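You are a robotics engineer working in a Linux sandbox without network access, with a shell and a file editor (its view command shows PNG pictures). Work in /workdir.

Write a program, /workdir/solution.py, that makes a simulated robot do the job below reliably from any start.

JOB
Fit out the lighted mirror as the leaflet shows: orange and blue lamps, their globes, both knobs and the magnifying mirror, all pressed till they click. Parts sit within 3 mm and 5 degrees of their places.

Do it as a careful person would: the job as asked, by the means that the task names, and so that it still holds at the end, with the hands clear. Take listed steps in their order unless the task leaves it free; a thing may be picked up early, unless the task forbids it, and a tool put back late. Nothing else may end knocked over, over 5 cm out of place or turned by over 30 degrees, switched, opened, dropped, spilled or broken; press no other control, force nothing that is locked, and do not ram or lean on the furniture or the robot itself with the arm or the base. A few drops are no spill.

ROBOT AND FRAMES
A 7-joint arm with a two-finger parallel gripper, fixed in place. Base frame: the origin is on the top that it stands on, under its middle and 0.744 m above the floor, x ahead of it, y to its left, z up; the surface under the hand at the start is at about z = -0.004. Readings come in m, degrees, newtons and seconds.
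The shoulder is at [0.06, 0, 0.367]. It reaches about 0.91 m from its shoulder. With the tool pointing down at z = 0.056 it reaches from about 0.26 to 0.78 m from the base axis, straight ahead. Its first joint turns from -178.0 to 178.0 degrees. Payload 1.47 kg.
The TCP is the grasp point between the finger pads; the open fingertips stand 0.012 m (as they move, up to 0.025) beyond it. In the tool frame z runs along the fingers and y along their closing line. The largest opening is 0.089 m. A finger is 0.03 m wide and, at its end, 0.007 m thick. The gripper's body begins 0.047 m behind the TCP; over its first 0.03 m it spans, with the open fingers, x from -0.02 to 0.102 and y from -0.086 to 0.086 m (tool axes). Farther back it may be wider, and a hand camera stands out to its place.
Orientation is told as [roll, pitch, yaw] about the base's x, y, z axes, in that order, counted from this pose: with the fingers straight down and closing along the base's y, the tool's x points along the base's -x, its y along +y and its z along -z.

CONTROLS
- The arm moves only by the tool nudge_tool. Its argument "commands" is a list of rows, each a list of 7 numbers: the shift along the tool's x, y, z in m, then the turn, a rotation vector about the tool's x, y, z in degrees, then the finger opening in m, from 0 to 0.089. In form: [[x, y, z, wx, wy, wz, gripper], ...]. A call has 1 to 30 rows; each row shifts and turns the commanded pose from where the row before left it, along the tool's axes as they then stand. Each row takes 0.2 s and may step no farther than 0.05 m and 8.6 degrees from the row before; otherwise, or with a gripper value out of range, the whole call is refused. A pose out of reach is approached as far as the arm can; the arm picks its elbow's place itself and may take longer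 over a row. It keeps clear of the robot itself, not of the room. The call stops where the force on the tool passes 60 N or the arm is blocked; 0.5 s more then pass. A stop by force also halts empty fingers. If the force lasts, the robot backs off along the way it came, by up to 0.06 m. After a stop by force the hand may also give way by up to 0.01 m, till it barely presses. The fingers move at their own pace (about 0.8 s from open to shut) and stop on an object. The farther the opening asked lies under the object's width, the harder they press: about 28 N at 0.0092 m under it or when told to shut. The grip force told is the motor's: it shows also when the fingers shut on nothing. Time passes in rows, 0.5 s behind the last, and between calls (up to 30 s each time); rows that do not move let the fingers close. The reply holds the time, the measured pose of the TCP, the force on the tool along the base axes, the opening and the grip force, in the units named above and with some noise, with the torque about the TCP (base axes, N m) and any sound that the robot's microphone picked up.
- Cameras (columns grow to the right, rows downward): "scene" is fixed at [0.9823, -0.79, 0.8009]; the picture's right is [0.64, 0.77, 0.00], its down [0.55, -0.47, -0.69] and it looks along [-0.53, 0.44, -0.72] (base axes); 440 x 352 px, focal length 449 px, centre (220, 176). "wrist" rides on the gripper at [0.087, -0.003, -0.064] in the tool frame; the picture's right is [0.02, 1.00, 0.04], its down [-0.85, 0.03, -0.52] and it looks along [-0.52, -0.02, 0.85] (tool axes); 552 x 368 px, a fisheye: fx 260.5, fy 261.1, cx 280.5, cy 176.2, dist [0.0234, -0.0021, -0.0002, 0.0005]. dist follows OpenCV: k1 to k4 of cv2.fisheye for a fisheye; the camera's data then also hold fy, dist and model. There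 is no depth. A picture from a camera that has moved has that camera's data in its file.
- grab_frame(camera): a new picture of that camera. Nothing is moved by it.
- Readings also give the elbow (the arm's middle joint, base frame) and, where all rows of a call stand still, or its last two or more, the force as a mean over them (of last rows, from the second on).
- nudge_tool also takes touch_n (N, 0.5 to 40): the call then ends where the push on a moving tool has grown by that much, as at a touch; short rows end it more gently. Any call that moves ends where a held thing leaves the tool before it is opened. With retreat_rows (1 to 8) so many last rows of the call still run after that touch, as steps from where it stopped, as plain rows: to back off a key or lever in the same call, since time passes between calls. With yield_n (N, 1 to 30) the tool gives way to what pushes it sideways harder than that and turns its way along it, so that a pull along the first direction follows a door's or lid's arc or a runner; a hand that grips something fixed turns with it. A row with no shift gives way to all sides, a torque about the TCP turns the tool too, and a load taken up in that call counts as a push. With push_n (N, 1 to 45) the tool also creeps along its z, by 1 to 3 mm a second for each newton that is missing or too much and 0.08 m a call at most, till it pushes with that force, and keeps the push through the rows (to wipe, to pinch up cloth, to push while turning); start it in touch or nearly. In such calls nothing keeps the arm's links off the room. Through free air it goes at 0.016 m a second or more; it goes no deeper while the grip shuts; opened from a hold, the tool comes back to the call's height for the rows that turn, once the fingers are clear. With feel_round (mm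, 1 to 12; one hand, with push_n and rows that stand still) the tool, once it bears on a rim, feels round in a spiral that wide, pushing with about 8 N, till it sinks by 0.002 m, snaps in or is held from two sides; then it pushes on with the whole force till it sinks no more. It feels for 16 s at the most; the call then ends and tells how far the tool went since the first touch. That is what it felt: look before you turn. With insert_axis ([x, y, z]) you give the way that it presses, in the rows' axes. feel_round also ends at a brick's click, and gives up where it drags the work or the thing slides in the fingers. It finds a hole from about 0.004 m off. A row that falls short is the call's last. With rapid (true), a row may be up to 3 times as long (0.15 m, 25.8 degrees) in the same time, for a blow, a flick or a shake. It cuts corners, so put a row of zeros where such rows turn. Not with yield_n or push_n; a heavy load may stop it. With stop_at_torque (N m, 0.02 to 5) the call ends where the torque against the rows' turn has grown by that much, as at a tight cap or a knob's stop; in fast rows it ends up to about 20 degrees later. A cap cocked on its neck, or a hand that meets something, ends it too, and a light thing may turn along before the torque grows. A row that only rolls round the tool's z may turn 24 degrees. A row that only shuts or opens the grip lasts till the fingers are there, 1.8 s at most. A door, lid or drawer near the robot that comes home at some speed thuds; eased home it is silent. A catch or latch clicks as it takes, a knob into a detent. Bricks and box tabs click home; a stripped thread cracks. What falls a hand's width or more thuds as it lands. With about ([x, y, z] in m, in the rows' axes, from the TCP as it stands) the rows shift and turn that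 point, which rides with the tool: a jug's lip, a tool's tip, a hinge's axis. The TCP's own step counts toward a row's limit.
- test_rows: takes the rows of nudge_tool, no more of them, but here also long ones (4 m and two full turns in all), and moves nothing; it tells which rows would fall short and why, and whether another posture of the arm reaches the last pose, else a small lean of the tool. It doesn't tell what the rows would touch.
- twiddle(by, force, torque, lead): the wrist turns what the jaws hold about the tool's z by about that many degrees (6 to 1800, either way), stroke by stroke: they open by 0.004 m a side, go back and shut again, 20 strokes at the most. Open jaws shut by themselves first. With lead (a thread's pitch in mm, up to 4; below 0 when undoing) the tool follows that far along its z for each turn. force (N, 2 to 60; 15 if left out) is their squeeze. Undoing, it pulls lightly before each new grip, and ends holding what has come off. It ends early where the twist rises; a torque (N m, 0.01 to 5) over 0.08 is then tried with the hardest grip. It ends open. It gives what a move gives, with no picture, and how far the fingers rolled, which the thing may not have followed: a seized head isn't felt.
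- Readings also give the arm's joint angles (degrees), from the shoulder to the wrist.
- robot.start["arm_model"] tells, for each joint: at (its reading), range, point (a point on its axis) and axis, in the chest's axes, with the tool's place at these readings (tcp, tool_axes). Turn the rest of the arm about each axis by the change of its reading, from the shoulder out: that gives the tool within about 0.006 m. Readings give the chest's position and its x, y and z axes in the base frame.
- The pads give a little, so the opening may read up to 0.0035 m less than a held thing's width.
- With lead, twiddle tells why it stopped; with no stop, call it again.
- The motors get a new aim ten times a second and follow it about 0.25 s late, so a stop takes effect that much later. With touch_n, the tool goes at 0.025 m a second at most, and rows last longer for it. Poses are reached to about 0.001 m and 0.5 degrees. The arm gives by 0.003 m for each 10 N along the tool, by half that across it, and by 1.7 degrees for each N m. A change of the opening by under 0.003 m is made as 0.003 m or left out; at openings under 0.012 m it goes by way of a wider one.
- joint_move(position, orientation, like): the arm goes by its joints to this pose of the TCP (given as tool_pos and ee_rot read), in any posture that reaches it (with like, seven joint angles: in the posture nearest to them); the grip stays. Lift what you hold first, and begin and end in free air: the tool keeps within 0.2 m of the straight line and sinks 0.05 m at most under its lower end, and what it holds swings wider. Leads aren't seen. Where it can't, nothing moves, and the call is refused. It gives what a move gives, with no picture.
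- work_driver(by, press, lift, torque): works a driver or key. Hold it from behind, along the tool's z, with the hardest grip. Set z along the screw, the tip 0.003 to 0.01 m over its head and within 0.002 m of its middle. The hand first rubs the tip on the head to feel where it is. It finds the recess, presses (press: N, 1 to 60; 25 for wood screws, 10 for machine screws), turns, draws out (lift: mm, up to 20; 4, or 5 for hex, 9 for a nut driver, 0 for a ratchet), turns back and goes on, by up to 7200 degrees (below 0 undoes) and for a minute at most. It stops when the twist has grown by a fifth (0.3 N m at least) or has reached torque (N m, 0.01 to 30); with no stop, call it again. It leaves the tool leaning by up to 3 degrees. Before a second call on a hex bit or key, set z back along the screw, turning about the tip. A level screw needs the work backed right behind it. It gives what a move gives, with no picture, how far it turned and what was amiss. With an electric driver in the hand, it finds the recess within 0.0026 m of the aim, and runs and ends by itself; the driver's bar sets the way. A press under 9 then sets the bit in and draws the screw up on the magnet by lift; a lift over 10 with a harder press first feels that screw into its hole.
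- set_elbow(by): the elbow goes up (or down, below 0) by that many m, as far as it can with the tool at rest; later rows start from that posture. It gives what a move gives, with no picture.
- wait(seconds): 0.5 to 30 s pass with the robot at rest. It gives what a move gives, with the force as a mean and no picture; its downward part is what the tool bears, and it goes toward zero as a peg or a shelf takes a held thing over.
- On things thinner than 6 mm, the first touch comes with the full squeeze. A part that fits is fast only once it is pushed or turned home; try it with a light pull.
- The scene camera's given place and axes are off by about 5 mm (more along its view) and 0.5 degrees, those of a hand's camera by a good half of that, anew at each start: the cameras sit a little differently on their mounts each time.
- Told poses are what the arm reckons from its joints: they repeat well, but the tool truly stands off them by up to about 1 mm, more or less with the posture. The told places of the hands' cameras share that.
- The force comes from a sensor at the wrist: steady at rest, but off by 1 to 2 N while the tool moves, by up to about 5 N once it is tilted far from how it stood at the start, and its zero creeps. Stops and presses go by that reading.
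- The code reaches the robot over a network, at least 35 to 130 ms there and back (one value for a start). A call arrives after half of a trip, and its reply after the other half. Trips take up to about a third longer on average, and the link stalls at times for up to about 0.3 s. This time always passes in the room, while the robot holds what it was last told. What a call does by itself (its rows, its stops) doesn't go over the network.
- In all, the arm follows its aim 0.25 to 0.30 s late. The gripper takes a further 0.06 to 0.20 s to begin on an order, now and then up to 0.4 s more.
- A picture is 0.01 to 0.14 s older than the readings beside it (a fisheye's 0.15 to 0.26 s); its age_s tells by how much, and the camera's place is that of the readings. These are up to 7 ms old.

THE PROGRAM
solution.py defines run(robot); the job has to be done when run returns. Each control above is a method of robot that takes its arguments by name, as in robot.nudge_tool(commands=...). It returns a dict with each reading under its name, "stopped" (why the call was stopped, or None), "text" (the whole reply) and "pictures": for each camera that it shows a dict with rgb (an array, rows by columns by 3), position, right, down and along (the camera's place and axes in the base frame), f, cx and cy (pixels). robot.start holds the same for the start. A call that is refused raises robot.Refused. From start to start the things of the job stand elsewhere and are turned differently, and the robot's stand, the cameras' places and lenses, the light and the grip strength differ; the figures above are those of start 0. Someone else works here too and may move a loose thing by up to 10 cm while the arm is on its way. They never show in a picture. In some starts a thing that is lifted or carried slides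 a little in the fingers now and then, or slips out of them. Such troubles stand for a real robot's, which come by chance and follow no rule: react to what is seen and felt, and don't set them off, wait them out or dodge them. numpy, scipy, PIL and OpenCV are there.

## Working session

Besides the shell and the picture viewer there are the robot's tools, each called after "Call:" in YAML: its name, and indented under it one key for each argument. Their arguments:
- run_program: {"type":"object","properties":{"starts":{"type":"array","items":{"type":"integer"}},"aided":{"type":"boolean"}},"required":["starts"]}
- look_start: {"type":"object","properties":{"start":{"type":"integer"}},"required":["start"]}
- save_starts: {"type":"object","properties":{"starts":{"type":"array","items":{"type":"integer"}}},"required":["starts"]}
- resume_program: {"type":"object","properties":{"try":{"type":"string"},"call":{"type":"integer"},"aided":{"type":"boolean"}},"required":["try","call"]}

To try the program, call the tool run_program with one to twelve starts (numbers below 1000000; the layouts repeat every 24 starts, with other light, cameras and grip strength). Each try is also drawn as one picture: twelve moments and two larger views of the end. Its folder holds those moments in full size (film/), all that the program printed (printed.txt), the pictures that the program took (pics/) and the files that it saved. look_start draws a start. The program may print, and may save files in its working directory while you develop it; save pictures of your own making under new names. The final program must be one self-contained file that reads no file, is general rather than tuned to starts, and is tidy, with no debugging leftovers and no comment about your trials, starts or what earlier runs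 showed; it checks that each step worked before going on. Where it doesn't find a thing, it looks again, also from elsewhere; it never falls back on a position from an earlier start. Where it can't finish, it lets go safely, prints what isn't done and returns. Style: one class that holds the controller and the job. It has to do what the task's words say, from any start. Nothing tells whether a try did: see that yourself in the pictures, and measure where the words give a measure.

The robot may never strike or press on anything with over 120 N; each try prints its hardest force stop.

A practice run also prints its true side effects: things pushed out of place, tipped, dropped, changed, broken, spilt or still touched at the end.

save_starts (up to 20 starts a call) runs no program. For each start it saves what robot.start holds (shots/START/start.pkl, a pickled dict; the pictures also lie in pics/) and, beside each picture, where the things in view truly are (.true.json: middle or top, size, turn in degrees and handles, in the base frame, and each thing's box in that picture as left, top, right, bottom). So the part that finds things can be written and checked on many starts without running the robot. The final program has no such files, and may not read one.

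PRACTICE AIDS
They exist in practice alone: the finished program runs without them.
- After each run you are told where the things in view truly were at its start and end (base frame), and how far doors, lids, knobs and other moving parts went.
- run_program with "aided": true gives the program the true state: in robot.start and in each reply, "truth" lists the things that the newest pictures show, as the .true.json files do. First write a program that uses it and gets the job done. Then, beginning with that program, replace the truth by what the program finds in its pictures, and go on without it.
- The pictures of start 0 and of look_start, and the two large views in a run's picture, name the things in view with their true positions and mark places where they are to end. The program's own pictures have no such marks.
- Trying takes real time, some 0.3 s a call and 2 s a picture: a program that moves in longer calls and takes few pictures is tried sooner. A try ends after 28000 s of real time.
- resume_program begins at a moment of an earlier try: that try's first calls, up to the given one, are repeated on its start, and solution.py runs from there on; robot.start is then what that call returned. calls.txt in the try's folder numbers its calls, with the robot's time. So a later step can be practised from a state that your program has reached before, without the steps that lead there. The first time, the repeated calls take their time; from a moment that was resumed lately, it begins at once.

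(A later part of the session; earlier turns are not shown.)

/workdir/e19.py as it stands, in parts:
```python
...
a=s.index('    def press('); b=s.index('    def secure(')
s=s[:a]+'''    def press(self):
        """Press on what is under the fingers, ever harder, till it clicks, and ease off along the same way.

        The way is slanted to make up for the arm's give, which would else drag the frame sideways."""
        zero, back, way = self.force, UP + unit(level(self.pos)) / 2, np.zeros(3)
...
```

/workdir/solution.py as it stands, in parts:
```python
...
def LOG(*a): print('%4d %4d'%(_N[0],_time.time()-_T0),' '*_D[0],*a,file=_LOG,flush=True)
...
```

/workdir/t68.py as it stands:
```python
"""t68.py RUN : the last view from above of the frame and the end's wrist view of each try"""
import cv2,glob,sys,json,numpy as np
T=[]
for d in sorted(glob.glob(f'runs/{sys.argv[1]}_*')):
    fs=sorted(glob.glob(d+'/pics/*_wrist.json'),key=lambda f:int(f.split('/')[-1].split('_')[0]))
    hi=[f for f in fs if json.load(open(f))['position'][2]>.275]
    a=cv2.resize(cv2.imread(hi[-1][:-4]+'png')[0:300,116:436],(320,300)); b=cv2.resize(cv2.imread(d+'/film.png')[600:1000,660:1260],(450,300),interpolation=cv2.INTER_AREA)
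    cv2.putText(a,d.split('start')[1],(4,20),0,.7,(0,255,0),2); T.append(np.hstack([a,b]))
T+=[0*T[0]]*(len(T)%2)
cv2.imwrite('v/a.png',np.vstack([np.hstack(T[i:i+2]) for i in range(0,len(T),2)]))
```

```bash
cd /workdir && cat src/b_see.py src/c_frame.py src/d_parts.py
```

```text
def make_shot(picture, tool_pos, tool_rot, gap):
    """A wrist picture with its lens, its pose as told, and a mask of what the hand leaves free."""
    axes = Rotation.from_matrix(np.transpose([picture[k] for k in ("right", "down", "along")])).as_matrix()
    shot = Record(rgb=cv2.GaussianBlur((picture["rgb"].astype("u2") + 8) * 128, (0, 0), 0.7), tool_rot=tool_rot,
                  pos=np.array(picture["position"]), axes=axes, lens=[*picture["dist"][::-1], 1],
                  focal=np.array([picture["f"], picture["fy"]]),
                  centre=np.array([picture["cx"], picture["cy"]]) - 0.5)
    shot.told = shot.pos, shot.axes
    rows, cols = np.indices(shot.rgb.shape[:2])
    free = (np.hypot(cols - shot.centre[0], rows - shot.centre[1]) < 1.04 * shot.focal[0]).astype("u1")
    for middle, half in list(zip(*hand_boxes(gap)))[:9]:
        pixels = project(shot, tool_pos + (middle + half * LATTICE) @ tool_rot.T)
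        cv2.fillConvexPoly(free, cv2.convexHull(pixels.round().astype("i4")), 0)
    shot.free = cv2.erode(free, np.ones((13, 13)))
    return shot


def remount(shot, error):
    """Correct a shot's pose by the shift and turn of the camera on its bracket."""
    shot.pos = shot.told[0] + shot.tool_rot @ error[:3]
    shot.axes = shot.told[1] @ Rotation.from_rotvec(error[3:6]).as_matrix()
    return shot


def project(shot, points):
    """The pixels at which points show through the fisheye lens."""
    d = (points - shot.pos) @ shot.axes
    r = np.hypot(d[..., 0], d[..., 1]) + 1e-12
    angle = np.arctan2(r, d[..., 2])
    return shot.centre + shot.focal * d[..., :2] * (angle * np.polyval(shot.lens, angle ** 2) / r)[..., None]


def sample(shot, points):
    """Colours at a 2-D array of points, and whether each is in free view."""
    pixels = project(shot, points).astype("f4")
    return (cv2.remap(shot.rgb, pixels, None, cv2.INTER_LINEAR, borderMode=cv2.BORDER_REPLICATE).astype("f4") / 128,
            cv2.remap(shot.free, pixels, None, cv2.INTER_NEAREST))


def plane(middle, reach, step):
    """A level square grid of points round a middle."""
    ticks = np.arange(-round(reach / step), round(reach / step) + 1) * step
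    return middle + ticks[:, None, None] * EX + ticks[None, :, None] * EY


def first_material(tubes, eye, points):
    """The material that each ray from the eye through a point meets first, all in the shape's own axes."""
    ray = unit(points - eye)
    flat = (ray[:, :2] ** 2).sum(1) + 1e-12
    nearest = -(ray[:, :2] @ eye[:2]) / flat
    miss = eye[:2] @ eye[:2] - nearest ** 2 * flat
    depth, material = np.full(len(ray), np.inf), np.zeros(len(ray), int)
    for low, high, inner, outer, name in tubes:
        caps = np.sort([(s - eye[2]) / (ray[:, 2] + 1e-12) for s in (low, high)], axis=0)
        bore, chord = (np.sqrt(np.maximum(r * r - miss, 0) / flat) for r in (inner, outer))
        enter = np.maximum(caps[0], nearest - chord)
        enter = np.where(abs(enter - nearest) < bore, nearest + bore, enter)
        hit = enter < np.minimum(np.minimum(caps[1], nearest + chord), depth)
        depth[hit], material[hit] = enter[hit], list(TINTS).index(name)
    return material


def outline(tubes, eye, ball=None):
    """Visible edges of a round shape, in its own axes: rows of point, normal and expected colour step."""
    toward = unit(level(eye) + 1e-6 * EX)
    aside = np.cross(UP, toward)
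    points, tangents = [], []
    for s, r in {(s, r) for tube in tubes for s in tube[:2] for r in tube[2:4] if r}:
        angle = np.linspace(0, 2 * np.pi, int(8 + 1.6 * r), endpoint=False)[:, None]
        radial = np.cos(angle) * toward + np.sin(angle) * aside
        points += list(s * UP + r * radial)
        tangents += list(np.cross(UP, radial))
    for (low, high, _, r, _), side in product(tubes, (1, -1)):
        for s in np.arange(low + 1, high - 0.5, 1.7):
            points.append(s * UP + r * (side * aside + toward * r / max(norm(eye[:2]), 3 * r)))
            tangents.append(UP)
    points = np.array(points)
    normals = unit(np.cross(tangents, eye - points))
    inside, outside = (first_material(tubes, eye, points + step * normals) for step in (-0.3, 0.3))
    tints = np.array(list(TINTS.values()))
    edges = np.c_[points, normals, tints[inside] - tints[outside]][inside != outside]
    if ball is not None:
        view, angle = unit(eye - ball * UP), np.linspace(0, 2 * np.pi, 36, endpoint=False)[:, None]
        radial = np.cos(angle) * np.cross(aside, view) + np.sin(angle) * aside
        rim = ball * UP + radial * BALL_RADIUS / np.sqrt(1 - (BALL_RADIUS / norm(eye - ball * UP)) ** 2)
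        seen = (first_material(tubes, eye, rim) == 0) & (radial[:, 2] > -0.7)
        edges = np.r_[edges, np.c_[rim, radial, np.full_like(rim, BALL_TINT)][seen]]
    return edges


def edge_score(shots, edges, pos, rot, scale, pixels, squash=np.arcsinh):
    """Mean contrast across the edges (one set for each shot), for a batch of poses."""
    total, count = 0, 10
    for shot, rows in zip(shots, edges):
        points = pos[:, None] + rows[:, :3] * scale * MM @ rot.transpose(0, 2, 1)
        step = rows[:, 3:6] @ rot.transpose(0, 2, 1) * (pixels / shot.focal[0] * norm(points - shot.pos))[..., None]
        (inside, free_in), (outside, free_out) = sample(shot, points - step), sample(shot, points + step)
        change = (inside - outside) / (inside + outside)
        contrast = squash(((change * rows[:, 6:]).sum(-1) + 0.2 * norm(change)) / 0.04)
        total = total + (contrast * free_in * free_out).sum(1)
        count = count + (free_in * free_out).sum(1)
    return total / count


def fit(shots, edges_from, pos, rot, scale, spread, pivot=0.0, rounds=15):
    """Move a pose till the outline lies on the pictures' edges; gives position, axes and score.

    Each row of spread is a motion (shift, then turn about the pivot on the thing's axis) to be searched."""
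    random = np.random.default_rng(0)
    middle, cover, moved = pos + pivot * rot[:, 2], np.eye(len(spread)), 0
    for i in range(rounds):
        if i % 4 == 0:
            edges = [edges_from((shot.pos - pos) @ rot / (scale * MM)) for shot in shots]
        draws = random.multivariate_normal(np.zeros(len(spread)), cover, 20 * len(spread))
        moves = draws @ spread
        rots = Rotation.from_rotvec(moves[:, 3:]).as_matrix() @ rot
        scores = edge_score(shots, edges, middle + moves[:, :3] - pivot * rots[:, :, 2], rots, scale,
                            max(1.2, 3 * 0.8 ** i))
        best = draws[np.argsort(0.006 * norm(moved + draws) ** 2 - scores)[:len(draws) // 8]]
        cover, moved = 0.3 * cover + 0.7 * best.T @ best / len(best), moved + best.mean(0)
        move = best.mean(0) @ spread
        middle, rot = middle + move[:3], Rotation.from_rotvec(move[3:]).as_matrix() @ rot
        pos = middle - pivot * rot[:, 2]
    return pos, rot, edge_score(shots, edges, pos[None], rot[None], scale, 1.5, lambda c: np.tanh(c).clip(0) ** 2)[0]


def motions(shifts=(), turns=()):
    """Rows for fit's spread, from shifts in mm and turns in degrees."""
    return np.array([[*np.multiply(s, MM), 0, 0, 0] for s in shifts] + [[0, 0, 0, *np.radians(t)] for t in turns])


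def edges_of(kind):
    return lambda eye: outline(SHAPES[kind], eye, BALL_AT if kind == "globe" else None)


def box_edges(box, paler):
    """Edges round a level rectangle that is paler (or darker) than its surroundings."""
    left, right, low, high = box
    rows = []
    for x, y in np.linspace((left, low), (right, high), 28)[2:-2]:
        rows += [(px, py, 0, nx, ny, 0, paler, paler, paler) for px, py, nx, ny in
                 ((x, low, 0, -1), (x, high, 0, 1), (left, y, -1, 0), (right, y, 1, 0))]
    return np.array(rows)


def frame_edges(eye, done):
    """Visible edges of the mirror frame with the parts of the done steps on it."""
    rows = [*box_edges(BORDER, 0.3), *box_edges(GLASS, -0.3)]
    for seat in WARM + COOL + [DIMMER, TONE, SWIVEL]:
        tubes = SHAPES["socket" if seat in WARM + COOL else "pin"] + [
            (tube[0] + foot, tube[1] + foot, *tube[2:]) for kind, at, foot in done if at == seat
            for tube in SHAPES[kind]]
        rows += list(outline(tubes, eye - [*seat, 0]) + np.pad(seat, (0, 7)))
    return np.array(rows)


def match_frame(shot, height):
    """Rough position, axes and score of the frame: its white border is matched against a view from above."""
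    step, reach = 4, 38
    grid = plane(np.array([*shot.pos[:2], height]), 0.6, step * MM)
    rgb, free = sample(shot, grid)
    pale = rgb.min(2)
    pale = np.where(free > 0, pale, np.median(pale[free > 0]))
    best = (-1,)
    for yaw in range(0, 360, 3):
        xy = (plane(0, reach * step, step) @ turn(UP, yaw))[..., :2]
        border, glass = within(xy, BORDER), within(xy, GLASS)
        sockets = norm(xy[:, :, None] - (WARM + COOL)).min(-1) < 14
        template = cv2.GaussianBlur((1.0 * border - 0.8 * glass - 1.5 * sockets).astype("f4"), (0, 0), 1)
        _, score, _, (col, row) = cv2.minMaxLoc(cv2.matchTemplate(pale, template, cv2.TM_CCOEFF_NORMED))
        best = max(best, (score, yaw, row + reach, col + reach))
    return grid[best[2:]], turn(UP, best[1]), best[0]


def find_mat(shots, frame):
    """The mat under the frame."""
    edges, best = box_edges(MAT, -0.3), (-1,)
    middles = plane(frame.pos - THICKNESS * frame.scale * MM * UP, 0.077, 0.007).reshape(-1, 3)
    for yaw in range(-25, 26):
        rot = turn(UP, yaw) @ frame.rot
        scores = edge_score(shots, [edges] * len(shots), middles, rot[None], frame.scale, 3, np.tanh)
        best = max(best, (scores.max(), scores.argmax(), yaw))
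    pos, rot, _ = fit(shots, lambda eye: edges, middles[best[1]], turn(UP, best[2]) @ frame.rot, frame.scale,
                      motions([3 * EX, 3 * EY], [UP / 2]))
    return Record(pos=pos, rot=rot)


def calibrate(shots, frame, face_height):
    """Adjust the camera's mount and the frame's place and size together to the sockets seen in many shots."""
    seats = np.c_[WARM + COOL, np.full(8, 7)] * MM
    sightings = []
    for shot, seat in product(shots, seats):
        foot = frame.pos + frame.rot @ level(seat) * frame.scale
        foot, _, score = fit([shot], edges_of("socket"), foot, np.eye(3), frame.scale,
                             motions([3 * EX, 3 * EY]), rounds=12)
        if score > 0.6 and sample(shot, plane(foot, 0.02, 0.01))[1].all():
            sightings.append((shot, seat, project(shot, foot + seat[2] * frame.scale * UP)))

    def misfit(x):
        rot = turn(UP, x[9]) @ frame.rot
        seen = [project(remount(shot, x), x[6:9] + rot @ seat * x[10]) - pixel for shot, seat, pixel in sightings]
        return np.r_[np.ravel(seen), x[:3] / 0.01, x[3:6] / 0.02, (x[8] - face_height) / MM * np.ones(16)]

    x = least_squares(misfit, np.r_[np.zeros(6), frame.pos[:2], face_height, 0, frame.scale],
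                      loss="soft_l1", f_scale=0.5, x_scale="jac").x
    if len(sightings) < 16 or np.median(abs(misfit(x))) > 0.6:
        raise RuntimeError("the views of the mirror frame don't agree")
    return x[:6], Record(pos=x[6:9], rot=turn(UP, x[9]) @ frame.rot, scale=x[10])


def raised_points(shots, floor):
    """Points on whatever stands above the floor height, from three shots taken side by side."""
    distance = shots[0].pos[2] - floor
    step = distance / 250
    grid = plane(np.array([*shots[0].pos[:2], floor]), 1.1 * distance, step)
    views = []
    for shot in shots:
        rgb, free = sample(shot, grid)
        grey = np.log(rgb.sum(2))
        views.append((cv2.GaussianBlur(grey, (0, 0), 0.8) - cv2.GaussianBlur(grey, (0, 0), 4), free))

    def pool(image):
        return cv2.GaussianBlur(cv2.pyrDown(image), (0, 0), 1.4)

    first, free = views[0]
    heights = distance * (1 - 1 / np.linspace(0.8, 2.6, 130))
    power = pool(first ** 2)
    costs = np.zeros((len(heights), *power.shape), "f4")
    for (cost, height), (shot, view) in product(zip(costs, heights), zip(shots[1:], views[1:])):
        base = shots[0].pos - shot.pos
        shift = base[:2] * height / (shot.pos[2] - floor - height) / step
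        moved, seen = (cv2.warpAffine(image, np.c_[np.eye(2), -shift[::-1]], first.shape) for image in view)
        cost += np.where(seen[::2, ::2], pool((first - moved) ** 2) / (power + pool(moved ** 2) + 1e-5), 0.3)
    first, free, grid, least = first[::2, ::2], free[::2, ::2], grid[::2, ::2], costs.min(0)
    height = heights[(costs == least).argmax(0)]
    sure = (least < 0.2) & (abs(first) > 0.012) & (first ** 2 > power)
    sure &= (free > 0) & (height > distance / 25) & (height < heights[-1])
    for cost, rival in zip(costs, heights):
        sure &= (cost > 2 * least) | (abs(rival - height) < distance / 12)
    points = (grid + (shots[0].pos - grid) * (height / (shots[0].pos[2] - floor))[..., None])[sure]
    return points[cKDTree(points).query_ball_point(points, 8 * step, return_length=True) > 4]


def axes_along(axis):
    """Axes whose z is the given direction."""
    return turn(UP, heading(axis)) @ turn(EY, np.degrees(np.arccos(np.clip(axis[2], -1, 1))))


def mosaic(shots, grid):
    """Colours on a grid of points, each taken mostly from the shots that look straightest down on it."""
    total, weights = 0, 0
    for shot in shots:
        rgb, free = sample(shot, grid)
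        weight = (free * unit(shot.pos - grid)[..., 2] ** 10 + 1e-9)[..., None]
        total, weights = total + rgb * weight, weights + weight
    return (total / weights).astype("f4")


def standing_out(rgb):
    """How small things differ from their surroundings in a mosaic, mostly in hue."""
    around = cv2.medianBlur((rgb * 0.95).astype("u1"), 35) / 0.95 + 0.5
    image = np.log(rgb / around)
    return image - 0.75 * image.mean(2, keepdims=True)


def likeness(image, material, inner, outer, step):
    """How much each place of the image looks like a ring or disc of the material."""
    radius = norm(plane(0, outer + 4, step))
    window = (radius <= outer + 4).astype("f4")
    spot = cv2.GaussianBlur(((radius >= inner) & (radius <= outer)).astype("f4"), (0, 0), 1.2 / step)
    spot = (spot - spot.sum() / window.sum()) * window
    tint = unit(TINTS[material] - 0.75 * np.mean(TINTS[material], keepdims=True))
    variance = (cv2.filter2D(image ** 2, -1, window) - cv2.filter2D(image, -1, window) ** 2 / window.sum()).sum(2)
    return cv2.filter2D(image @ tint, -1, spot) / norm(spot.ravel()) / np.sqrt(variance + 4e-4 * window.sum())


def fit_part(shots, kind, middle, axis, scale, shifts, turns=()):
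    """The part that best fits the shots near a first guess, searched by these shifts and turns."""
    half = SIZES[kind][0] / 2 * scale * MM
    pos, rot, score = fit(shots, edges_of(kind), middle - half * axis, axes_along(axis), scale,
                          motions(shifts, turns), half)
    return Record(kind=kind, middle=pos + half * rot[:, 2], axis=rot[:, 2], score=score)


def best_shots(shots, point, count):
    """The nearest shots that show a point freely."""
    free = [shot for shot in shots if sample(shot, plane(point, 0.015, 0.015))[1].all()]
    return sorted(free, key=lambda shot: norm(shot.pos - point))[:count]


def rest_height(kind, axis, scale):
    """How high a part's middle is over the ground that it touches."""
    half, radius = SIZES[kind][0] / 2, SIZES[kind][1]
    depths = [tube[3] * norm(level(axis)) - (s - half) * axis[2] for tube in SHAPES[kind] for s in tube[:2]]
    return max(depths + [radius - (BALL_AT - half) * axis[2]] * (kind == "globe")) * scale * MM


def part_at(shots, kind, spot, along, scale, ground):
    """The best fit of a part whose spot shows at a point: it rests on the ground, unless it clearly leans."""
    half, jitter = SIZES[kind][0] / 2 * scale * MM, plane(0, 3 * MM, 1.5 * MM).reshape(-1, 3)
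    ray, fits = max((unit(shot.pos - spot) for shot in shots), key=lambda ray: ray[2]), []
    for tilt, handicap in RESTS[kind.split()[-1]].items():
        trials = []
        for yaw in range(0, 360, 20) if tilt % 180 else [0]:
            rot = turn(UP, yaw) @ turn(EY, tilt)
            middle = spot + (half - along * scale * MM) * rot[:, 2]
            middle += (ground(middle, 3) + rest_height(kind, rot[:, 2], scale) - middle[2]) * ray / ray[2]
            pos = middle - half * rot[:, 2]
            edges = [edges_of(kind)((shot.pos - pos) @ rot / (scale * MM)) for shot in shots[:2]]
            scores = edge_score(shots, edges, pos + jitter, rot[None], scale, 2)
            trials.append((scores.max(), middle + jitter[scores.argmax()], rot[:, 2]))
        best, *others = sorted(trials, key=lambda trial: -trial[0])
        opposed = [trial for trial in others[1:] if unit(level(trial[2])) @ unit(level(best[2])) < -0.7]
        for _, middle, axis in [best] if handicap else [best] + others[:1] + opposed[:1]:
            part = fit_part(shots, kind, middle, axis, scale, [3 * EX, 3 * EY], [12 * UP] if others else [])
            fits.append((part.score - handicap, part))
    merit, rest = max(fits, key=lambda entry: entry[0])
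    free = fit_part(shots, kind, rest.middle, rest.axis, scale, np.diag([2, 2, 4]), 15 * axes_along(rest.axis).T[:2])
    differs = norm(free.axis - rest.axis) > 0.17 or norm(free.middle - rest.middle) > 5 * MM
    possible = free.middle[2] - rest_height(kind, free.axis, scale) > ground(spot, -20) - 3 * MM
    rest.score, free.score = min(merit, rest.score), free.score - LEANING
    return free if differs and possible and free.score > merit else rest


def bore_side(shots, knob, scale):
    """1 if the knob's dark bore is at the foot of its axis, -1 if it is at the other end."""
    vote = 0
    for shot in shots:
        facing = unit(shot.pos - knob.middle) @ knob.axis
        end = plane(np.sign(facing) * SIZES[knob.kind][0] / 2 * UP, 5, 5) * scale * MM
        light = sample(shot, knob.middle + end @ axes_along(knob.axis).T)[0].sum(2)
        vote += facing ** 3 * (0.12 * abs(facing) - abs(light[1, 1] / np.median(light) - 1))
    return 1 if vote > 0 else -1


def core(part, scale):
    """A few points down the middle of a part."""
    length, radius = SIZES[part.kind]
    return part.middle + np.linspace(-1, 1, 5)[:, None] * max(0, length / 2 - 0.6 * radius) * scale * MM * part.axis


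def overlap(part, other, scale):
    """Whether two things would take up the same room."""
    apart = norm(core(part, scale)[:, None] - core(other, scale)).min()
    return apart < 0.6 * (SIZES[part.kind][1] + SIZES[other.kind][1]) * MM


def find_parts(shots, grid, allowed, known, scale, ground, fixtures, lenience):
    """The things that lie where known parts were or on the allowed points of a ground grid, surest first."""
    grid, step = grid + 7 * MM * UP, norm(grid[1, 0, :2] - grid[0, 0, :2])
    rgb = np.concatenate([mosaic(shots, strip) for strip in np.array_split(grid, 12)])
    image, hues = standing_out(rgb), -np.diff(np.log(cv2.GaussianBlur(rgb, (0, 0), 2)))
    fits, parts = [], []
    for kind, material, inner, outer, along, least, good in SPOTS:
        like = likeness(image, material, inner, outer, step / MM / scale)
        hue_fits = (inner > 0) | ((hues > HUES[material][0]) & (hues < HUES[material][1])).all(2)
        peaks = np.argwhere((like == ndimage.maximum_filter(like, 9)) & (like > least) & allowed & hue_fits)
        spots = [part.middle + (along - SIZES[kind][0] / 2) * MM * part.axis for part in known if part.kind == kind]
        duds = 0
        for spot in spots + [grid[peak] for peak in sorted(map(tuple, peaks), key=lambda peak: -like[peak])]:
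            explained = any(part.score > 0.75 and norm(level(core(part, scale) - spot)).min()
                            < 0.8 * SIZES[part.kind][1] * MM for part in fits)
            views = [] if explained or duds > 7 else best_shots(shots, spot, 4)
            if len(views) > 1:
                part = part_at(views, kind, spot, along, scale, ground)
                if "knob" in kind:
                    part.axis = part.axis * bore_side(views, part, scale)
                fixed = kind != "magnifier" and any(overlap(part, fixture, scale) for fixture in fixtures
                                                    if fixture.kind != "holder" or part.score < 0.75)
                expected = any(old.kind == kind and norm(old.middle - part.middle) < 6 * MM for old in known)
                if part.score > good - max(lenience, 0.06 * expected) and not fixed:
                    fits.append(part)
                else:
                    duds += 1
    for part in sorted(fits, key=lambda part: 0.08 * (part.kind == "black knob") - part.score):
        if not any(overlap(part, other, scale) for other in parts):
            parts.append(part)
    return parts
```

```bash
cd /workdir && cat src/*.py > solution.py && cp solution.py clean_v4.py && python3 - <<'E'
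import ast,re,collections
s=open('solution.py').read(); t=ast.parse(s)
print('lines',s.count('\n'),'max',max(map(len,s.split('\n'))))
words=collections.Counter(re.findall(r'[A-Za-z_]\w*',s))
names=set()
for n in ast.walk(t):
    if isinstance(n,(ast.FunctionDef,ast.ClassDef)): names.add(n.name)
    if isinstance(n,ast.Name) and isinstance(n.ctx,ast.Store): names.add(n.id)
    if isinstance(n,ast.Attribute) and isinstance(n.ctx,ast.Store): names.add(n.attr)
    if isinstance(n,ast.alias): names.add(n.asname or n.name)
print('once',[n for n in names if words[n]<2])
for f in ast.walk(t):
    if isinstance(f,ast.FunctionDef):
        st={n.id for n in ast.walk(f) if isinstance(n,ast.Name) and isinstance(n.ctx,ast.Store)}|{a.arg for a in f.args.args}
        ld={n.id for n in ast.walk(f) if isinstance(n,ast.Name) and isinstance(n.ctx,ast.Load)}
        if st-ld-{'_'}: print(f.name,st-ld)
print(re.findall(r'open\(|pickle|truth|LOG|imwrite',s))
E
```

```text
lines 1231 max 120
once ['__init__']
[]
```

Call:
run_program:
  starts: [100,107,109,111,116,119,120,162]
  aided: false

```text
start 100: the program ran to its end; ended at 1700 s after 1148 calls; force stops 0; side effects: none; picture: runs/051_start100/film.png
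truly, at the start (base frame, m): mirror frame middle [0.481, -0.314, 0.023], turned 85.0 degrees; warm lamp middle [0.385, 0.076, 0.004], turned -37.0 degrees; lamp globe middle [0.572, -0.587, 0.025], turned -64.0 degrees; cool lamp middle [0.34, -0.023, 0.011], turned 58.0 degrees; lamp globe middle [0.547, -0.525, 0.025], turned -67.0 degrees; warm lamp middle [0.424, 0.013, 0.011], turned -144.0 degrees; lamp globe middle [0.307, -0.441, 0.025], turned -40.0 degrees; cool lamp middle [0.473, 0.063, 0.004], turned 36.0 degrees; lamp globe middle [0.51, -0.617, 0.025], turned 74.0 degrees; cool lamp middle [0.505, 0.005, 0.011], turned 163.0 degrees; lamp globe middle [0.395, -0.591, 0.025], turned -5.0 degrees; warm lamp middle [0.417, -0.041, 0.011], turned 155.0 degrees; lamp globe middle [0.422, -0.491, 0.025], turned 56.0 degrees; cool lamp middle [0.568, -0.035, 0.011], turned 80.0 degrees; lamp globe middle [0.241, -0.566, 0.018], turned 86.0 degrees; warm lamp middle [0.385, 0.013, 0.011], turned 62.0 degrees
truly, at the end (base frame, m): mirror frame middle [0.481, -0.315, 0.023], turned 85.0 degrees; warm lamp middle [0.533, -0.212, 0.047], turned -108.0 degrees; lamp globe middle [0.515, -0.425, 0.053], turned -66.0 degrees; cool lamp middle [0.447, -0.419, 0.047], turned 62.0 degrees; lamp globe middle [0.447, -0.419, 0.053], turned -83.0 degrees; warm lamp middle [0.398, -0.2, 0.047], turned -63.0 degrees; lamp globe middle [0.379, -0.413, 0.053], turned -25.0 degrees; cool lamp middle [0.466, -0.206, 0.047], turned 86.0 degrees; lamp globe middle [0.385, -0.343, 0.053], turned 55.0 degrees; cool lamp middle [0.392, -0.271, 0.047], turned 13.0 degrees; lamp globe middle [0.392, -0.271, 0.053], turned 21.0 degrees; warm lamp middle [0.379, -0.413,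 0.047], turned 32.0 degrees; lamp globe middle [0.398, -0.2, 0.053], turned 82.0 degrees; cool lamp middle [0.385, -0.343, 0.047], turned -46.0 degrees; lamp globe middle [0.466, -0.206, 0.053], turned 116.0 degrees; warm lamp middle [0.515, -0.425, 0.047], turned 34.0 degrees
All parts are fitted.

start 107: the program ran to its end; ended at 2016 s after 1300 calls; force stops 0; side effects: none; picture: runs/051_start107/film.png
truly, at the start (base frame, m): mirror frame middle [0.431, -0.359, 0.02], turned 96.0 degrees; warm lamp middle [0.529, 0.002, 0.001], turned 136.0 degrees; lamp globe middle [0.565, -0.665, 0.022], turned -163.0 degrees; cool lamp middle [0.534, -0.121, 0.009], turned -36.0 degrees; lamp globe middle [0.563, -0.526, 0.022], turned -142.0 degrees; warm lamp middle [0.579, -0.176, 0.001], turned 170.0 degrees; lamp globe middle [0.234, -0.693, 0.015], turned 22.0 degrees; cool lamp middle [0.34, -0.184, 0.009], turned 92.0 degrees; lamp globe middle [0.471, -0.558, 0.022], turned 143.0 degrees; cool lamp middle [0.373, 0.051, 0.001], turned 83.0 degrees; lamp globe middle [0.28, -0.486, 0.022], turned -103.0 degrees; warm lamp middle [0.499, -0.174, 0.009], turned 30.0 degrees; lamp globe middle [0.266, -0.378, 0.022], turned 161.0 degrees; cool lamp middle [0.483, -0.008, 0.001], turned 23.0 degrees; lamp globe middle [0.373, -0.637, 0.022], turned -116.0 degrees; warm lamp middle [0.528, 0.029, 0.001], turned 120.0 degrees
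truly, at the end (base frame, m): mirror frame middle [0.432, -0.359, 0.02], turned 96.0 degrees; warm lamp middle [0.485, -0.459, 0.044], turned 159.0 degrees; lamp globe middle [0.485, -0.459, 0.049], turned -142.0 degrees; cool lamp middle [0.338, -0.334, 0.044], turned -13.0 degrees; lamp globe middle [0.419, -0.466, 0.049], turned 172.0 degrees; lamp globe middle [0.353, -0.473, 0.049], turned -8.0 degrees; cool lamp middle [0.345, -0.404, 0.044], turned -12.0 degrees; lamp globe middle [0.345, -0.404, 0.049], turned 128.0 degrees; lamp globe middle [0.338, -0.334, 0.049], turned -81.0 degrees; warm lamp middle [0.353, -0.473, 0.044], turned 57.0 degrees; cool lamp middle [0.419, -0.466, 0.044], turned -89.0 degrees; warm lamp middle [0.463, -0.251, 0.044], turned -130.0 degrees; lamp globe middle [0.463, -0.251, 0.049], turned 54.0 degrees; dimmer knob middle [0.529, -0.43, 0.035], turned -124.0 degrees; tone knob middle [0.522, -0.369, 0.035], turned 37.0 degrees; magnifying mirror middle [0.518, -0.293, 0.037], turned 60.0 degrees
All parts are fitted.

start 109: the program ran to its end; ended at 1961 s after 1336 calls; force stops 0; side effects: none; picture: runs/051_start109/film.png
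truly, at the start (base frame, m): mirror frame middle [0.493, -0.305, 0.02], turned 107.0 degrees; warm lamp middle [0.584, -0.086, 0.009], turned -17.0 degrees; lamp globe middle [0.615, -0.597, 0.022], turned -42.0 degrees; cool lamp middle [0.462, 0.035, 0.002], turned 20.0 degrees; lamp globe middle [0.628, -0.478, 0.022], turned -88.0 degrees; warm lamp middle [0.509, -0.012, 0.009], turned 141.0 degrees; lamp globe middle [0.538, -0.618, 0.022], turned -66.0 degrees; cool lamp middle [0.564, 0.064, 0.002], turned 21.0 degrees; lamp globe middle [0.298, -0.429, 0.015], turned -95.0 degrees; cool lamp middle [0.567, 0.132, 0.002], turned 92.0 degrees; lamp globe middle [0.27, -0.572, 0.015], turned -99.0 degrees; warm lamp middle [0.63, -0.064, 0.009], turned 145.0 degrees; lamp globe middle [0.429, -0.518, 0.022], turned -171.0 degrees; cool lamp middle [0.396, -0.045, 0.009], turned 72.0 degrees; lamp globe middle [0.359, -0.657, 0.012], turned 77.0 degrees; warm lamp middle [0.459, -0.058, 0.009], turned 103.0 degrees
truly, at the end (base frame, m): mirror frame middle [0.493, -0.307, 0.02], turned 108.0 degrees; warm lamp middle [0.439, -0.431, 0.043], turned 26.0 degrees; lamp globe middle [0.564, -0.392, 0.049], turned -68.0 degrees; cool lamp middle [0.398, -0.301, 0.043], turned -162.0 degrees; lamp globe middle [0.501, -0.412, 0.049], turned -117.0 degrees; warm lamp middle [0.502, -0.197, 0.043], turned -106.0 degrees; lamp globe middle [0.439, -0.431, 0.049], turned -159.0 degrees; cool lamp middle [0.501, -0.412, 0.043], turned 67.0 degrees; lamp globe middle [0.419, -0.366, 0.049], turned -67.0 degrees; cool lamp middle [0.44, -0.216, 0.043], turned -123.0 degrees; lamp globe middle [0.398, -0.301, 0.049], turned -76.0 degrees; warm lamp middle [0.564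, -0.392, 0.043], turned 64.0 degrees; lamp globe middle [0.377, -0.236, 0.049], turned -171.0 degrees; cool lamp middle [0.419, -0.366, 0.043], turned 34.0 degrees; lamp globe middle [0.44, -0.216, 0.049], turned 82.0 degrees; warm lamp middle [0.377, -0.236, 0.043], turned 48.0 degrees
All parts are fitted.

start 111: the program ran to its end; ended at 2107 s after 1372 calls; force stops 0; side effects: none; picture: runs/051_start111/film.png
truly, at the start (base frame, m): mirror frame middle [0.564, 0.017, 0.022], turned 135.0 degrees; warm lamp middle [0.333, 0.367, 0.004], turned -15.0 degrees; lamp globe middle [0.84, -0.113, 0.025], turned -67.0 degrees; cool lamp middle [0.283, 0.307, 0.004], turned 7.0 degrees; lamp globe middle [0.76, -0.042, 0.025], turned 1.0 degrees; warm lamp middle [0.199, 0.161, 0.004], turned -18.0 degrees; lamp globe middle [0.701, -0.267, 0.025], turned -87.0 degrees; cool lamp middle [0.3, 0.219, 0.011], turned 59.0 degrees; lamp globe middle [0.568, -0.214, 0.025], turned -44.0 degrees; cool lamp middle [0.409, 0.383, 0.004], turned -32.0 degrees; lamp globe middle [0.762, -0.205, 0.025], turned 175.0 degrees; warm lamp middle [0.443, 0.258, 0.011], turned -174.0 degrees; lamp globe middle [0.725, -0.152, 0.025], turned -11.0 degrees; cool lamp middle [0.479, 0.183, 0.011], turned -84.0 degrees; lamp globe middle [0.647, -0.256, 0.025], turned -83.0 degrees; warm lamp middle [0.534, 0.237, 0.011], turned -53.0 degrees
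truly, at the end (base frame, m): mirror frame middle [0.564, 0.016, 0.022], turned 135.0 degrees; warm lamp middle [0.669, -0.027, 0.046], turned 108.0 degrees; lamp globe middle [0.669, -0.027, 0.052], turned -93.0 degrees; cool lamp middle [0.473, 0.074, 0.046], turned 106.0 degrees; lamp globe middle [0.622, -0.075, 0.052], turned -9.0 degrees; warm lamp middle [0.426, 0.026, 0.046], turned 86.0 degrees; lamp globe middle [0.575, -0.122, 0.052], turned -87.0 degrees; cool lamp middle [0.475, -0.023, 0.046], turned 32.0 degrees; lamp globe middle [0.525, -0.073, 0.052], turned -49.0 degrees; cool lamp middle [0.622, -0.075, 0.046], turned 131.0 degrees; lamp globe middle [0.475, -0.023, 0.052], turned -180.0 degrees; warm lamp middle [0.52, 0.121, 0.046], turned 89.0 degrees; lamp globe middle [0.426, 0.026, 0.052], turned 1.0 degrees; cool lamp middle [0.525, -0.073, 0.046], turned 64.0 degrees; lamp globe middle [0.473, 0.074, 0.052], turned -50.0 degrees; warm lamp middle [0.575, -0.122, 0.046], turned 64.0 degrees
Trouble with the orange lamp: the part isn't where it was.
Trouble with the orange lamp: there is no room for the fingers.
All parts are fitted.

start 116: the program ran to its end; ended at 1925 s after 1242 calls; force stops 0; side effects: none; picture: runs/051_start116/film.png
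truly, at the start (base frame, m): mirror frame middle [0.468, -0.289, 0.018], turned 92.0 degrees; warm lamp middle [0.518, 0.054, -0.001], turned 35.0 degrees; lamp globe middle [0.603, -0.636, 0.013], turned -166.0 degrees; cool lamp middle [0.448, 0.054, -0.001], turned -67.0 degrees; lamp globe middle [0.589, -0.54, 0.021], turned -21.0 degrees; warm lamp middle [0.584, 0.077, -0.001], turned 106.0 degrees; lamp globe middle [0.397, -0.521, 0.021], turned -76.0 degrees; cool lamp middle [0.446, 0.017, 0.007], turned 82.0 degrees; lamp globe middle [0.543, -0.482, 0.021], turned -137.0 degrees; cool lamp middle [0.448, 0.131, -0.001], turned -2.0 degrees; lamp globe middle [0.495, -0.599, 0.021], turned 132.0 degrees; warm lamp middle [0.561, -0.015, 0.007], turned -117.0 degrees; lamp globe middle [0.302, -0.626, 0.013], turned 5.0 degrees; cool lamp middle [0.505, -0.047, 0.007], turned 157.0 degrees; lamp globe middle [0.384, -0.596, 0.021], turned 44.0 degrees; warm lamp middle [0.564, 0.013, 0.007], turned 179.0 degrees
truly, at the end (base frame, m): mirror frame middle [0.469, -0.289, 0.018], turned 92.0 degrees; warm lamp middle [0.375, -0.188, 0.042], turned 27.0 degrees; lamp globe middle [0.515, -0.392, 0.047], turned -96.0 degrees; cool lamp middle [0.449, -0.394, 0.042], turned 63.0 degrees; lamp globe middle [0.449, -0.394, 0.047], turned -22.0 degrees; warm lamp middle [0.515, -0.392, 0.042], turned 34.0 degrees; lamp globe middle [0.383, -0.397, 0.047], turned -53.0 degrees; cool lamp middle [0.377, -0.258, 0.042], turned -12.0 degrees; lamp globe middle [0.38, -0.328, 0.047], turned -82.0 degrees; lamp globe middle [0.377, -0.258, 0.047], turned 121.0 degrees; warm lamp middle [0.507, -0.183, 0.042], turned -131.0 degrees; lamp globe middle [0.375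, -0.188, 0.047], turned 7.0 degrees; cool lamp middle [0.38, -0.328, 0.042], turned -70.0 degrees; lamp globe middle [0.441, -0.186, 0.047], turned 69.0 degrees; warm lamp middle [0.383, -0.397, 0.042], turned 70.0 degrees; lamp globe middle [0.507, -0.183, 0.047], turned -40.0 degrees
Trouble with the orange lamp: there is no room for the fingers.
All parts are fitted.

start 119: the program ran to its end; ended at 2119 s after 1432 calls; force stops 0; side effects: none; picture: runs/051_start119/film.png
truly, at the start (base frame, m): mirror frame middle [0.466, -0.359, 0.02], turned 91.0 degrees; warm lamp middle [0.362, -0.075, 0.009], turned 116.0 degrees; lamp globe middle [0.147, -0.702, 0.011], turned -65.0 degrees; cool lamp middle [0.368, -0.148, 0.009], turned 80.0 degrees; lamp globe middle [0.305, -0.669, 0.023], turned 43.0 degrees; warm lamp middle [0.326, -0.162, 0.009], turned -159.0 degrees; lamp globe middle [0.497, -0.652, 0.023], turned 1.0 degrees; cool lamp middle [0.634, 0.024, 0.001], turned 74.0 degrees; lamp globe middle [0.435, -0.566, 0.023], turned 137.0 degrees; cool lamp middle [0.484, 0.004, 0.001], turned 123.0 degrees; lamp globe middle [0.274, -0.466, 0.023], turned 75.0 degrees; warm lamp middle [0.356, -0.011, 0.001], turned 102.0 degrees; lamp globe middle [0.413, -0.643, 0.023], turned 20.0 degrees; cool lamp middle [0.57, -0.097, 0.009], turned -123.0 degrees; lamp globe middle [0.175, -0.651, 0.015], turned -158.0 degrees; warm lamp middle [0.566, 0.005, 0.001], turned 105.0 degrees
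truly, at the end (base frame, m): mirror frame middle [0.466, -0.359, 0.02], turned 91.0 degrees; warm lamp middle [0.372, -0.253, 0.045], turned -124.0 degrees; lamp globe middle [0.512, -0.467, 0.05], turned 93.0 degrees; cool lamp middle [0.374, -0.397, 0.045], turned 32.0 degrees; lamp globe middle [0.443, -0.468, 0.05], turned 39.0 degrees; lamp globe middle [0.374, -0.468, 0.05], turned -20.0 degrees; cool lamp middle [0.441, -0.252, 0.045], turned -65.0 degrees; lamp globe middle [0.374, -0.397, 0.05], turned 126.0 degrees; cool lamp middle [0.443, -0.468, 0.045], turned 63.0 degrees; lamp globe middle [0.373, -0.324, 0.05], turned 71.0 degrees; warm lamp middle [0.512, -0.467, 0.045], turned 34.0 degrees; lamp globe middle [0.372, -0.253, 0.05], turned 33.0 degrees; cool lamp middle [0.373, -0.324, 0.045], turned 10.0 degrees; lamp globe middle [0.441, -0.252, 0.05], turned -85.0 degrees; warm lamp middle [0.509, -0.251, 0.045], turned -132.0 degrees; lamp globe middle [0.509, -0.251, 0.05], turned -58.0 degrees
Trouble with the globe: there is no room for the fingers.
Trouble with the globe: there is no room for the fingers.
All parts are fitted.

start 120: the program ran to its end; ended at 2175 s after 1390 calls; force stops 0; side effects: none; picture: runs/051_start120/film.png
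truly, at the start (base frame, m): mirror frame middle [0.489, -0.277, 0.022], turned 97.0 degrees; warm lamp middle [0.4, 0.088, 0.003], turned 162.0 degrees; lamp globe middle [0.641, -0.569, 0.025], turned -23.0 degrees; cool lamp middle [0.349, 0.073, 0.003], turned 11.0 degrees; lamp globe middle [0.642, -0.51, 0.025], turned -94.0 degrees; warm lamp middle [0.469, -0.111, 0.011], turned 85.0 degrees; lamp globe middle [0.348, -0.654, 0.014], turned 180.0 degrees; cool lamp middle [0.386, 0.059, 0.003], turned 108.0 degrees; lamp globe middle [0.398, -0.478, 0.025], turned 18.0 degrees; cool lamp middle [0.516, -0.095, 0.011], turned 179.0 degrees; lamp globe middle [0.228, -0.569, 0.017], turned 171.0 degrees; warm lamp middle [0.584, 0.034, 0.011], turned 84.0 degrees; lamp globe middle [0.483, -0.486, 0.025], turned -150.0 degrees; cool lamp middle [0.449, 0.088, 0.003], turned 141.0 degrees; lamp globe middle [0.327, -0.226, 0.025], turned 118.0 degrees; warm lamp middle [0.419, 0.012, 0.011], turned 148.0 degrees
truly, at the end (base frame, m): mirror frame middle [0.489, -0.278, 0.022], turned 97.0 degrees; warm lamp middle [0.519, -0.166, 0.047], turned -131.0 degrees; lamp globe middle [0.545, -0.379, 0.052], turned -40.0 degrees; cool lamp middle [0.451, -0.174, 0.047], turned 72.0 degrees; lamp globe middle [0.478, -0.387, 0.052], turned -90.0 degrees; warm lamp middle [0.41, -0.395, 0.047], turned 33.0 degrees; lamp globe middle [0.41, -0.395, 0.052], turned 168.0 degrees; cool lamp middle [0.392, -0.253, 0.047], turned -98.0 degrees; lamp globe middle [0.401, -0.325, 0.052], turned 35.0 degrees; cool lamp middle [0.401, -0.325, 0.047], turned -12.0 degrees; lamp globe middle [0.392, -0.253, 0.052], turned -167.0 degrees; warm lamp middle [0.545, -0.379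, 0.047], turned 85.0 degrees; lamp globe middle [0.384, -0.183, 0.052], turned -145.0 degrees; cool lamp middle [0.478, -0.387, 0.047], turned 49.0 degrees; lamp globe middle [0.451, -0.174, 0.052], turned 130.0 degrees; warm lamp middle [0.384, -0.183, 0.047], turned 13.0 degrees
All parts are fitted.

start 162: the program ran to its end; ended at 2171 s after 1409 calls; force stops 0; side effects: none; picture: runs/051_start162/film.png
truly, at the start (base frame, m): mirror frame middle [0.474, -0.294, 0.016], turned 98.0 degrees; warm lamp middle [0.616, -0.065, 0.005], turned -124.0 degrees; lamp globe middle [0.539, -0.617, 0.019], turned 94.0 degrees; cool lamp middle [0.536, -0.043, 0.005], turned -92.0 degrees; lamp globe middle [0.602, -0.538, 0.019], turned 168.0 degrees; warm lamp middle [0.411, 0.093, -0.003], turned -168.0 degrees; lamp globe middle [0.262, -0.609, 0.011], turned 110.0 degrees; cool lamp middle [0.332, -0.096, 0.005], turned 94.0 degrees; lamp globe middle [0.311, -0.294, 0.019], turned 73.0 degrees; cool lamp middle [0.56, 0.096, -0.003], turned -83.0 degrees; lamp globe middle [0.43, -0.591, 0.019], turned -32.0 degrees; warm lamp middle [0.475, 0.049, -0.003], turned -70.0 degrees; lamp globe middle [0.493, -0.49, 0.019], turned -52.0 degrees; cool lamp middle [0.618, 0.055, -0.003], turned -80.0 degrees; lamp globe middle [0.337, -0.65, 0.008], turned -167.0 degrees; warm lamp middle [0.354, 0.043, 0.0], turned 40.0 degrees
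truly, at the end (base frame, m): mirror frame middle [0.474, -0.295, 0.016], turned 98.0 degrees; warm lamp middle [0.4, -0.412, 0.04], turned 56.0 degrees; lamp globe middle [0.532, -0.393, 0.046], turned 83.0 degrees; cool lamp middle [0.379, -0.273, 0.04], turned -144.0 degrees; lamp globe middle [0.466, -0.402, 0.046], turned 152.0 degrees; warm lamp middle [0.502, -0.184, 0.04], turned -132.0 degrees; lamp globe middle [0.4, -0.412, 0.046], turned 89.0 degrees; cool lamp middle [0.39, -0.343, 0.04], turned 12.0 degrees; lamp globe middle [0.39, -0.343, 0.046], turned 70.0 degrees; cool lamp middle [0.435, -0.194, 0.04], turned 64.0 degrees; lamp globe middle [0.379, -0.273, 0.046], turned -10.0 degrees; warm lamp middle [0.369, -0.204, 0.04], turned 78.0 degrees; lamp globe middle [0.369, -0.204, 0.046], turned -38.0 degrees; cool lamp middle [0.466, -0.402, 0.04], turned 86.0 degrees; lamp globe middle [0.435, -0.194, 0.046], turned -158.0 degrees; warm lamp middle [0.532, -0.393, 0.04], turned 101.0 degrees
Trouble with the globe: the fingers didn't get down to the part.
All parts are fitted.
```

```bash
cd /workdir && python3 t68.py 051
```

```text
(no output)
```

View /workdir/v/a.png

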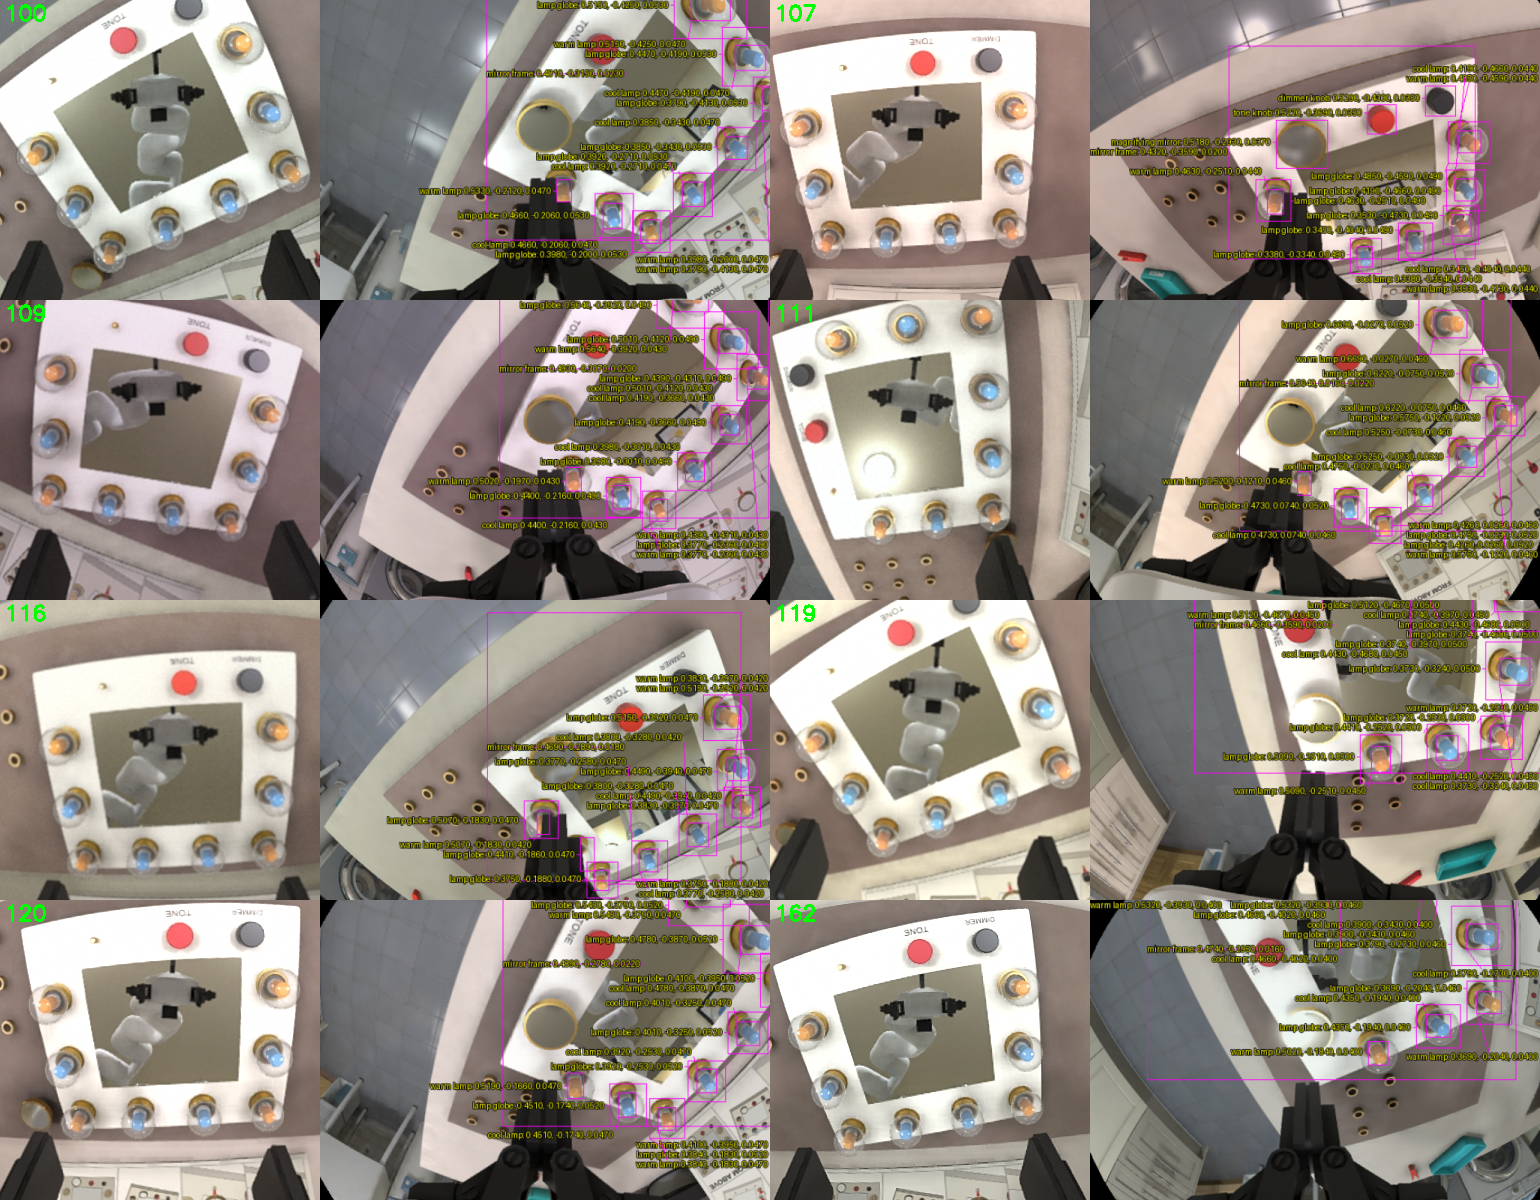

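Call:
run_program:
  starts: [121,127,128,129,130,132,134,137]
  aided: false

```text
start 121: the simulator could not run this start; take another

start 127: the simulator could not run this start; take another

start 128: the simulator could not run this start; take another

start 129: the simulator could not run this start; take another

start 130: the simulator could not run this start; take another

start 132: the simulator could not run this start; take another

start 134: the simulator could not run this start; take another

start 137: the simulator could not run this start; take another
```

```bash
cd /workdir && df -h /workdir /tmp | cat && du -sh runs && ls runs | tail -10 && cmp solution.py clean_v4.py && free -m && cat clean.py
```

```text
Filesystem      Size  Used Avail Use% Mounted on
/dev/vda        252G   11G   71G  14% /
/dev/vda        252G   11G   71G  14% /
9.1G	runs
051_start109
051_start111
051_start116
051_start119
051_start120
051_start162
052_start121
052_start127
052_start129
052_start134
               total        used        free      shared  buff/cache   available
Mem:            3984         412        3286          13         574        3572
Swap:              0           0           0
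"""shots of a clean (unlogged) run"""
from dev import *
import json
CT=Rotation.from_matrix(np.array([[.02,1,.04],[-.85,.03,-.52],[-.52,-.02,.85]]).T).as_matrix()
def pics(run): return {int(f.split('/')[-1].split('_')[0]):f for f in sorted(glob.glob(f'runs/{run}/pics/*_wrist.json'),key=lambda f:int(f.split('/')[-1].split('_')[0]))}
def pose(f):
    c=json.load(open(f)); R=Rotation.from_matrix(np.transpose([c[k] for k in('right','down','along')])).as_matrix()@CT.T; return c['position']-R@CAMERA,R,c
def cshot(f,gap=.089):
    P,R,c=pose(f); c['rgb']=cv2.imread(f[:-4]+'png')[...,::-1].copy(); s=make_shot(c,P,R,gap); s.raw=c; return s
def calls(run): return {int(l[0]):(float(l[1]),l[3]) for l in map(str.split,open(f'runs/{run}/calls.txt'))}
```

```bash
cd /workdir && for d in runs/052_*; do echo $d; ls -la $d | tail -n +4 | cut -c20-; ls $d/pics 2>/dev/null | wc -l; tail -2 $d/calls.txt $d/printed.txt 2>/dev/null; done
```

```text
runs/052_start121
t agent  4096 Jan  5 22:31 .link
t agent  4096 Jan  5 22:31 pics
t agent     0 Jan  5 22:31 printed.txt
t agent 67712 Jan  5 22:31 solution.py
20
runs/052_start127
t agent  4096 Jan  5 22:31 .link
t agent  4096 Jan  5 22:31 pics
t agent     0 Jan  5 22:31 printed.txt
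t agent 67712 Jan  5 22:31 solution.py
20
runs/052_start129
t agent  4096 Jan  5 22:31 .link
t agent  4096 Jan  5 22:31 pics
t agent     0 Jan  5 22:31 printed.txt
t agent 67712 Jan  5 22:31 solution.py
22
runs/052_start134
t agent  4096 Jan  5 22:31 .link
t agent  4096 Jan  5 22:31 pics
t agent     0 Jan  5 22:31 printed.txt
t agent 67712 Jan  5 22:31 solution.py
16
```

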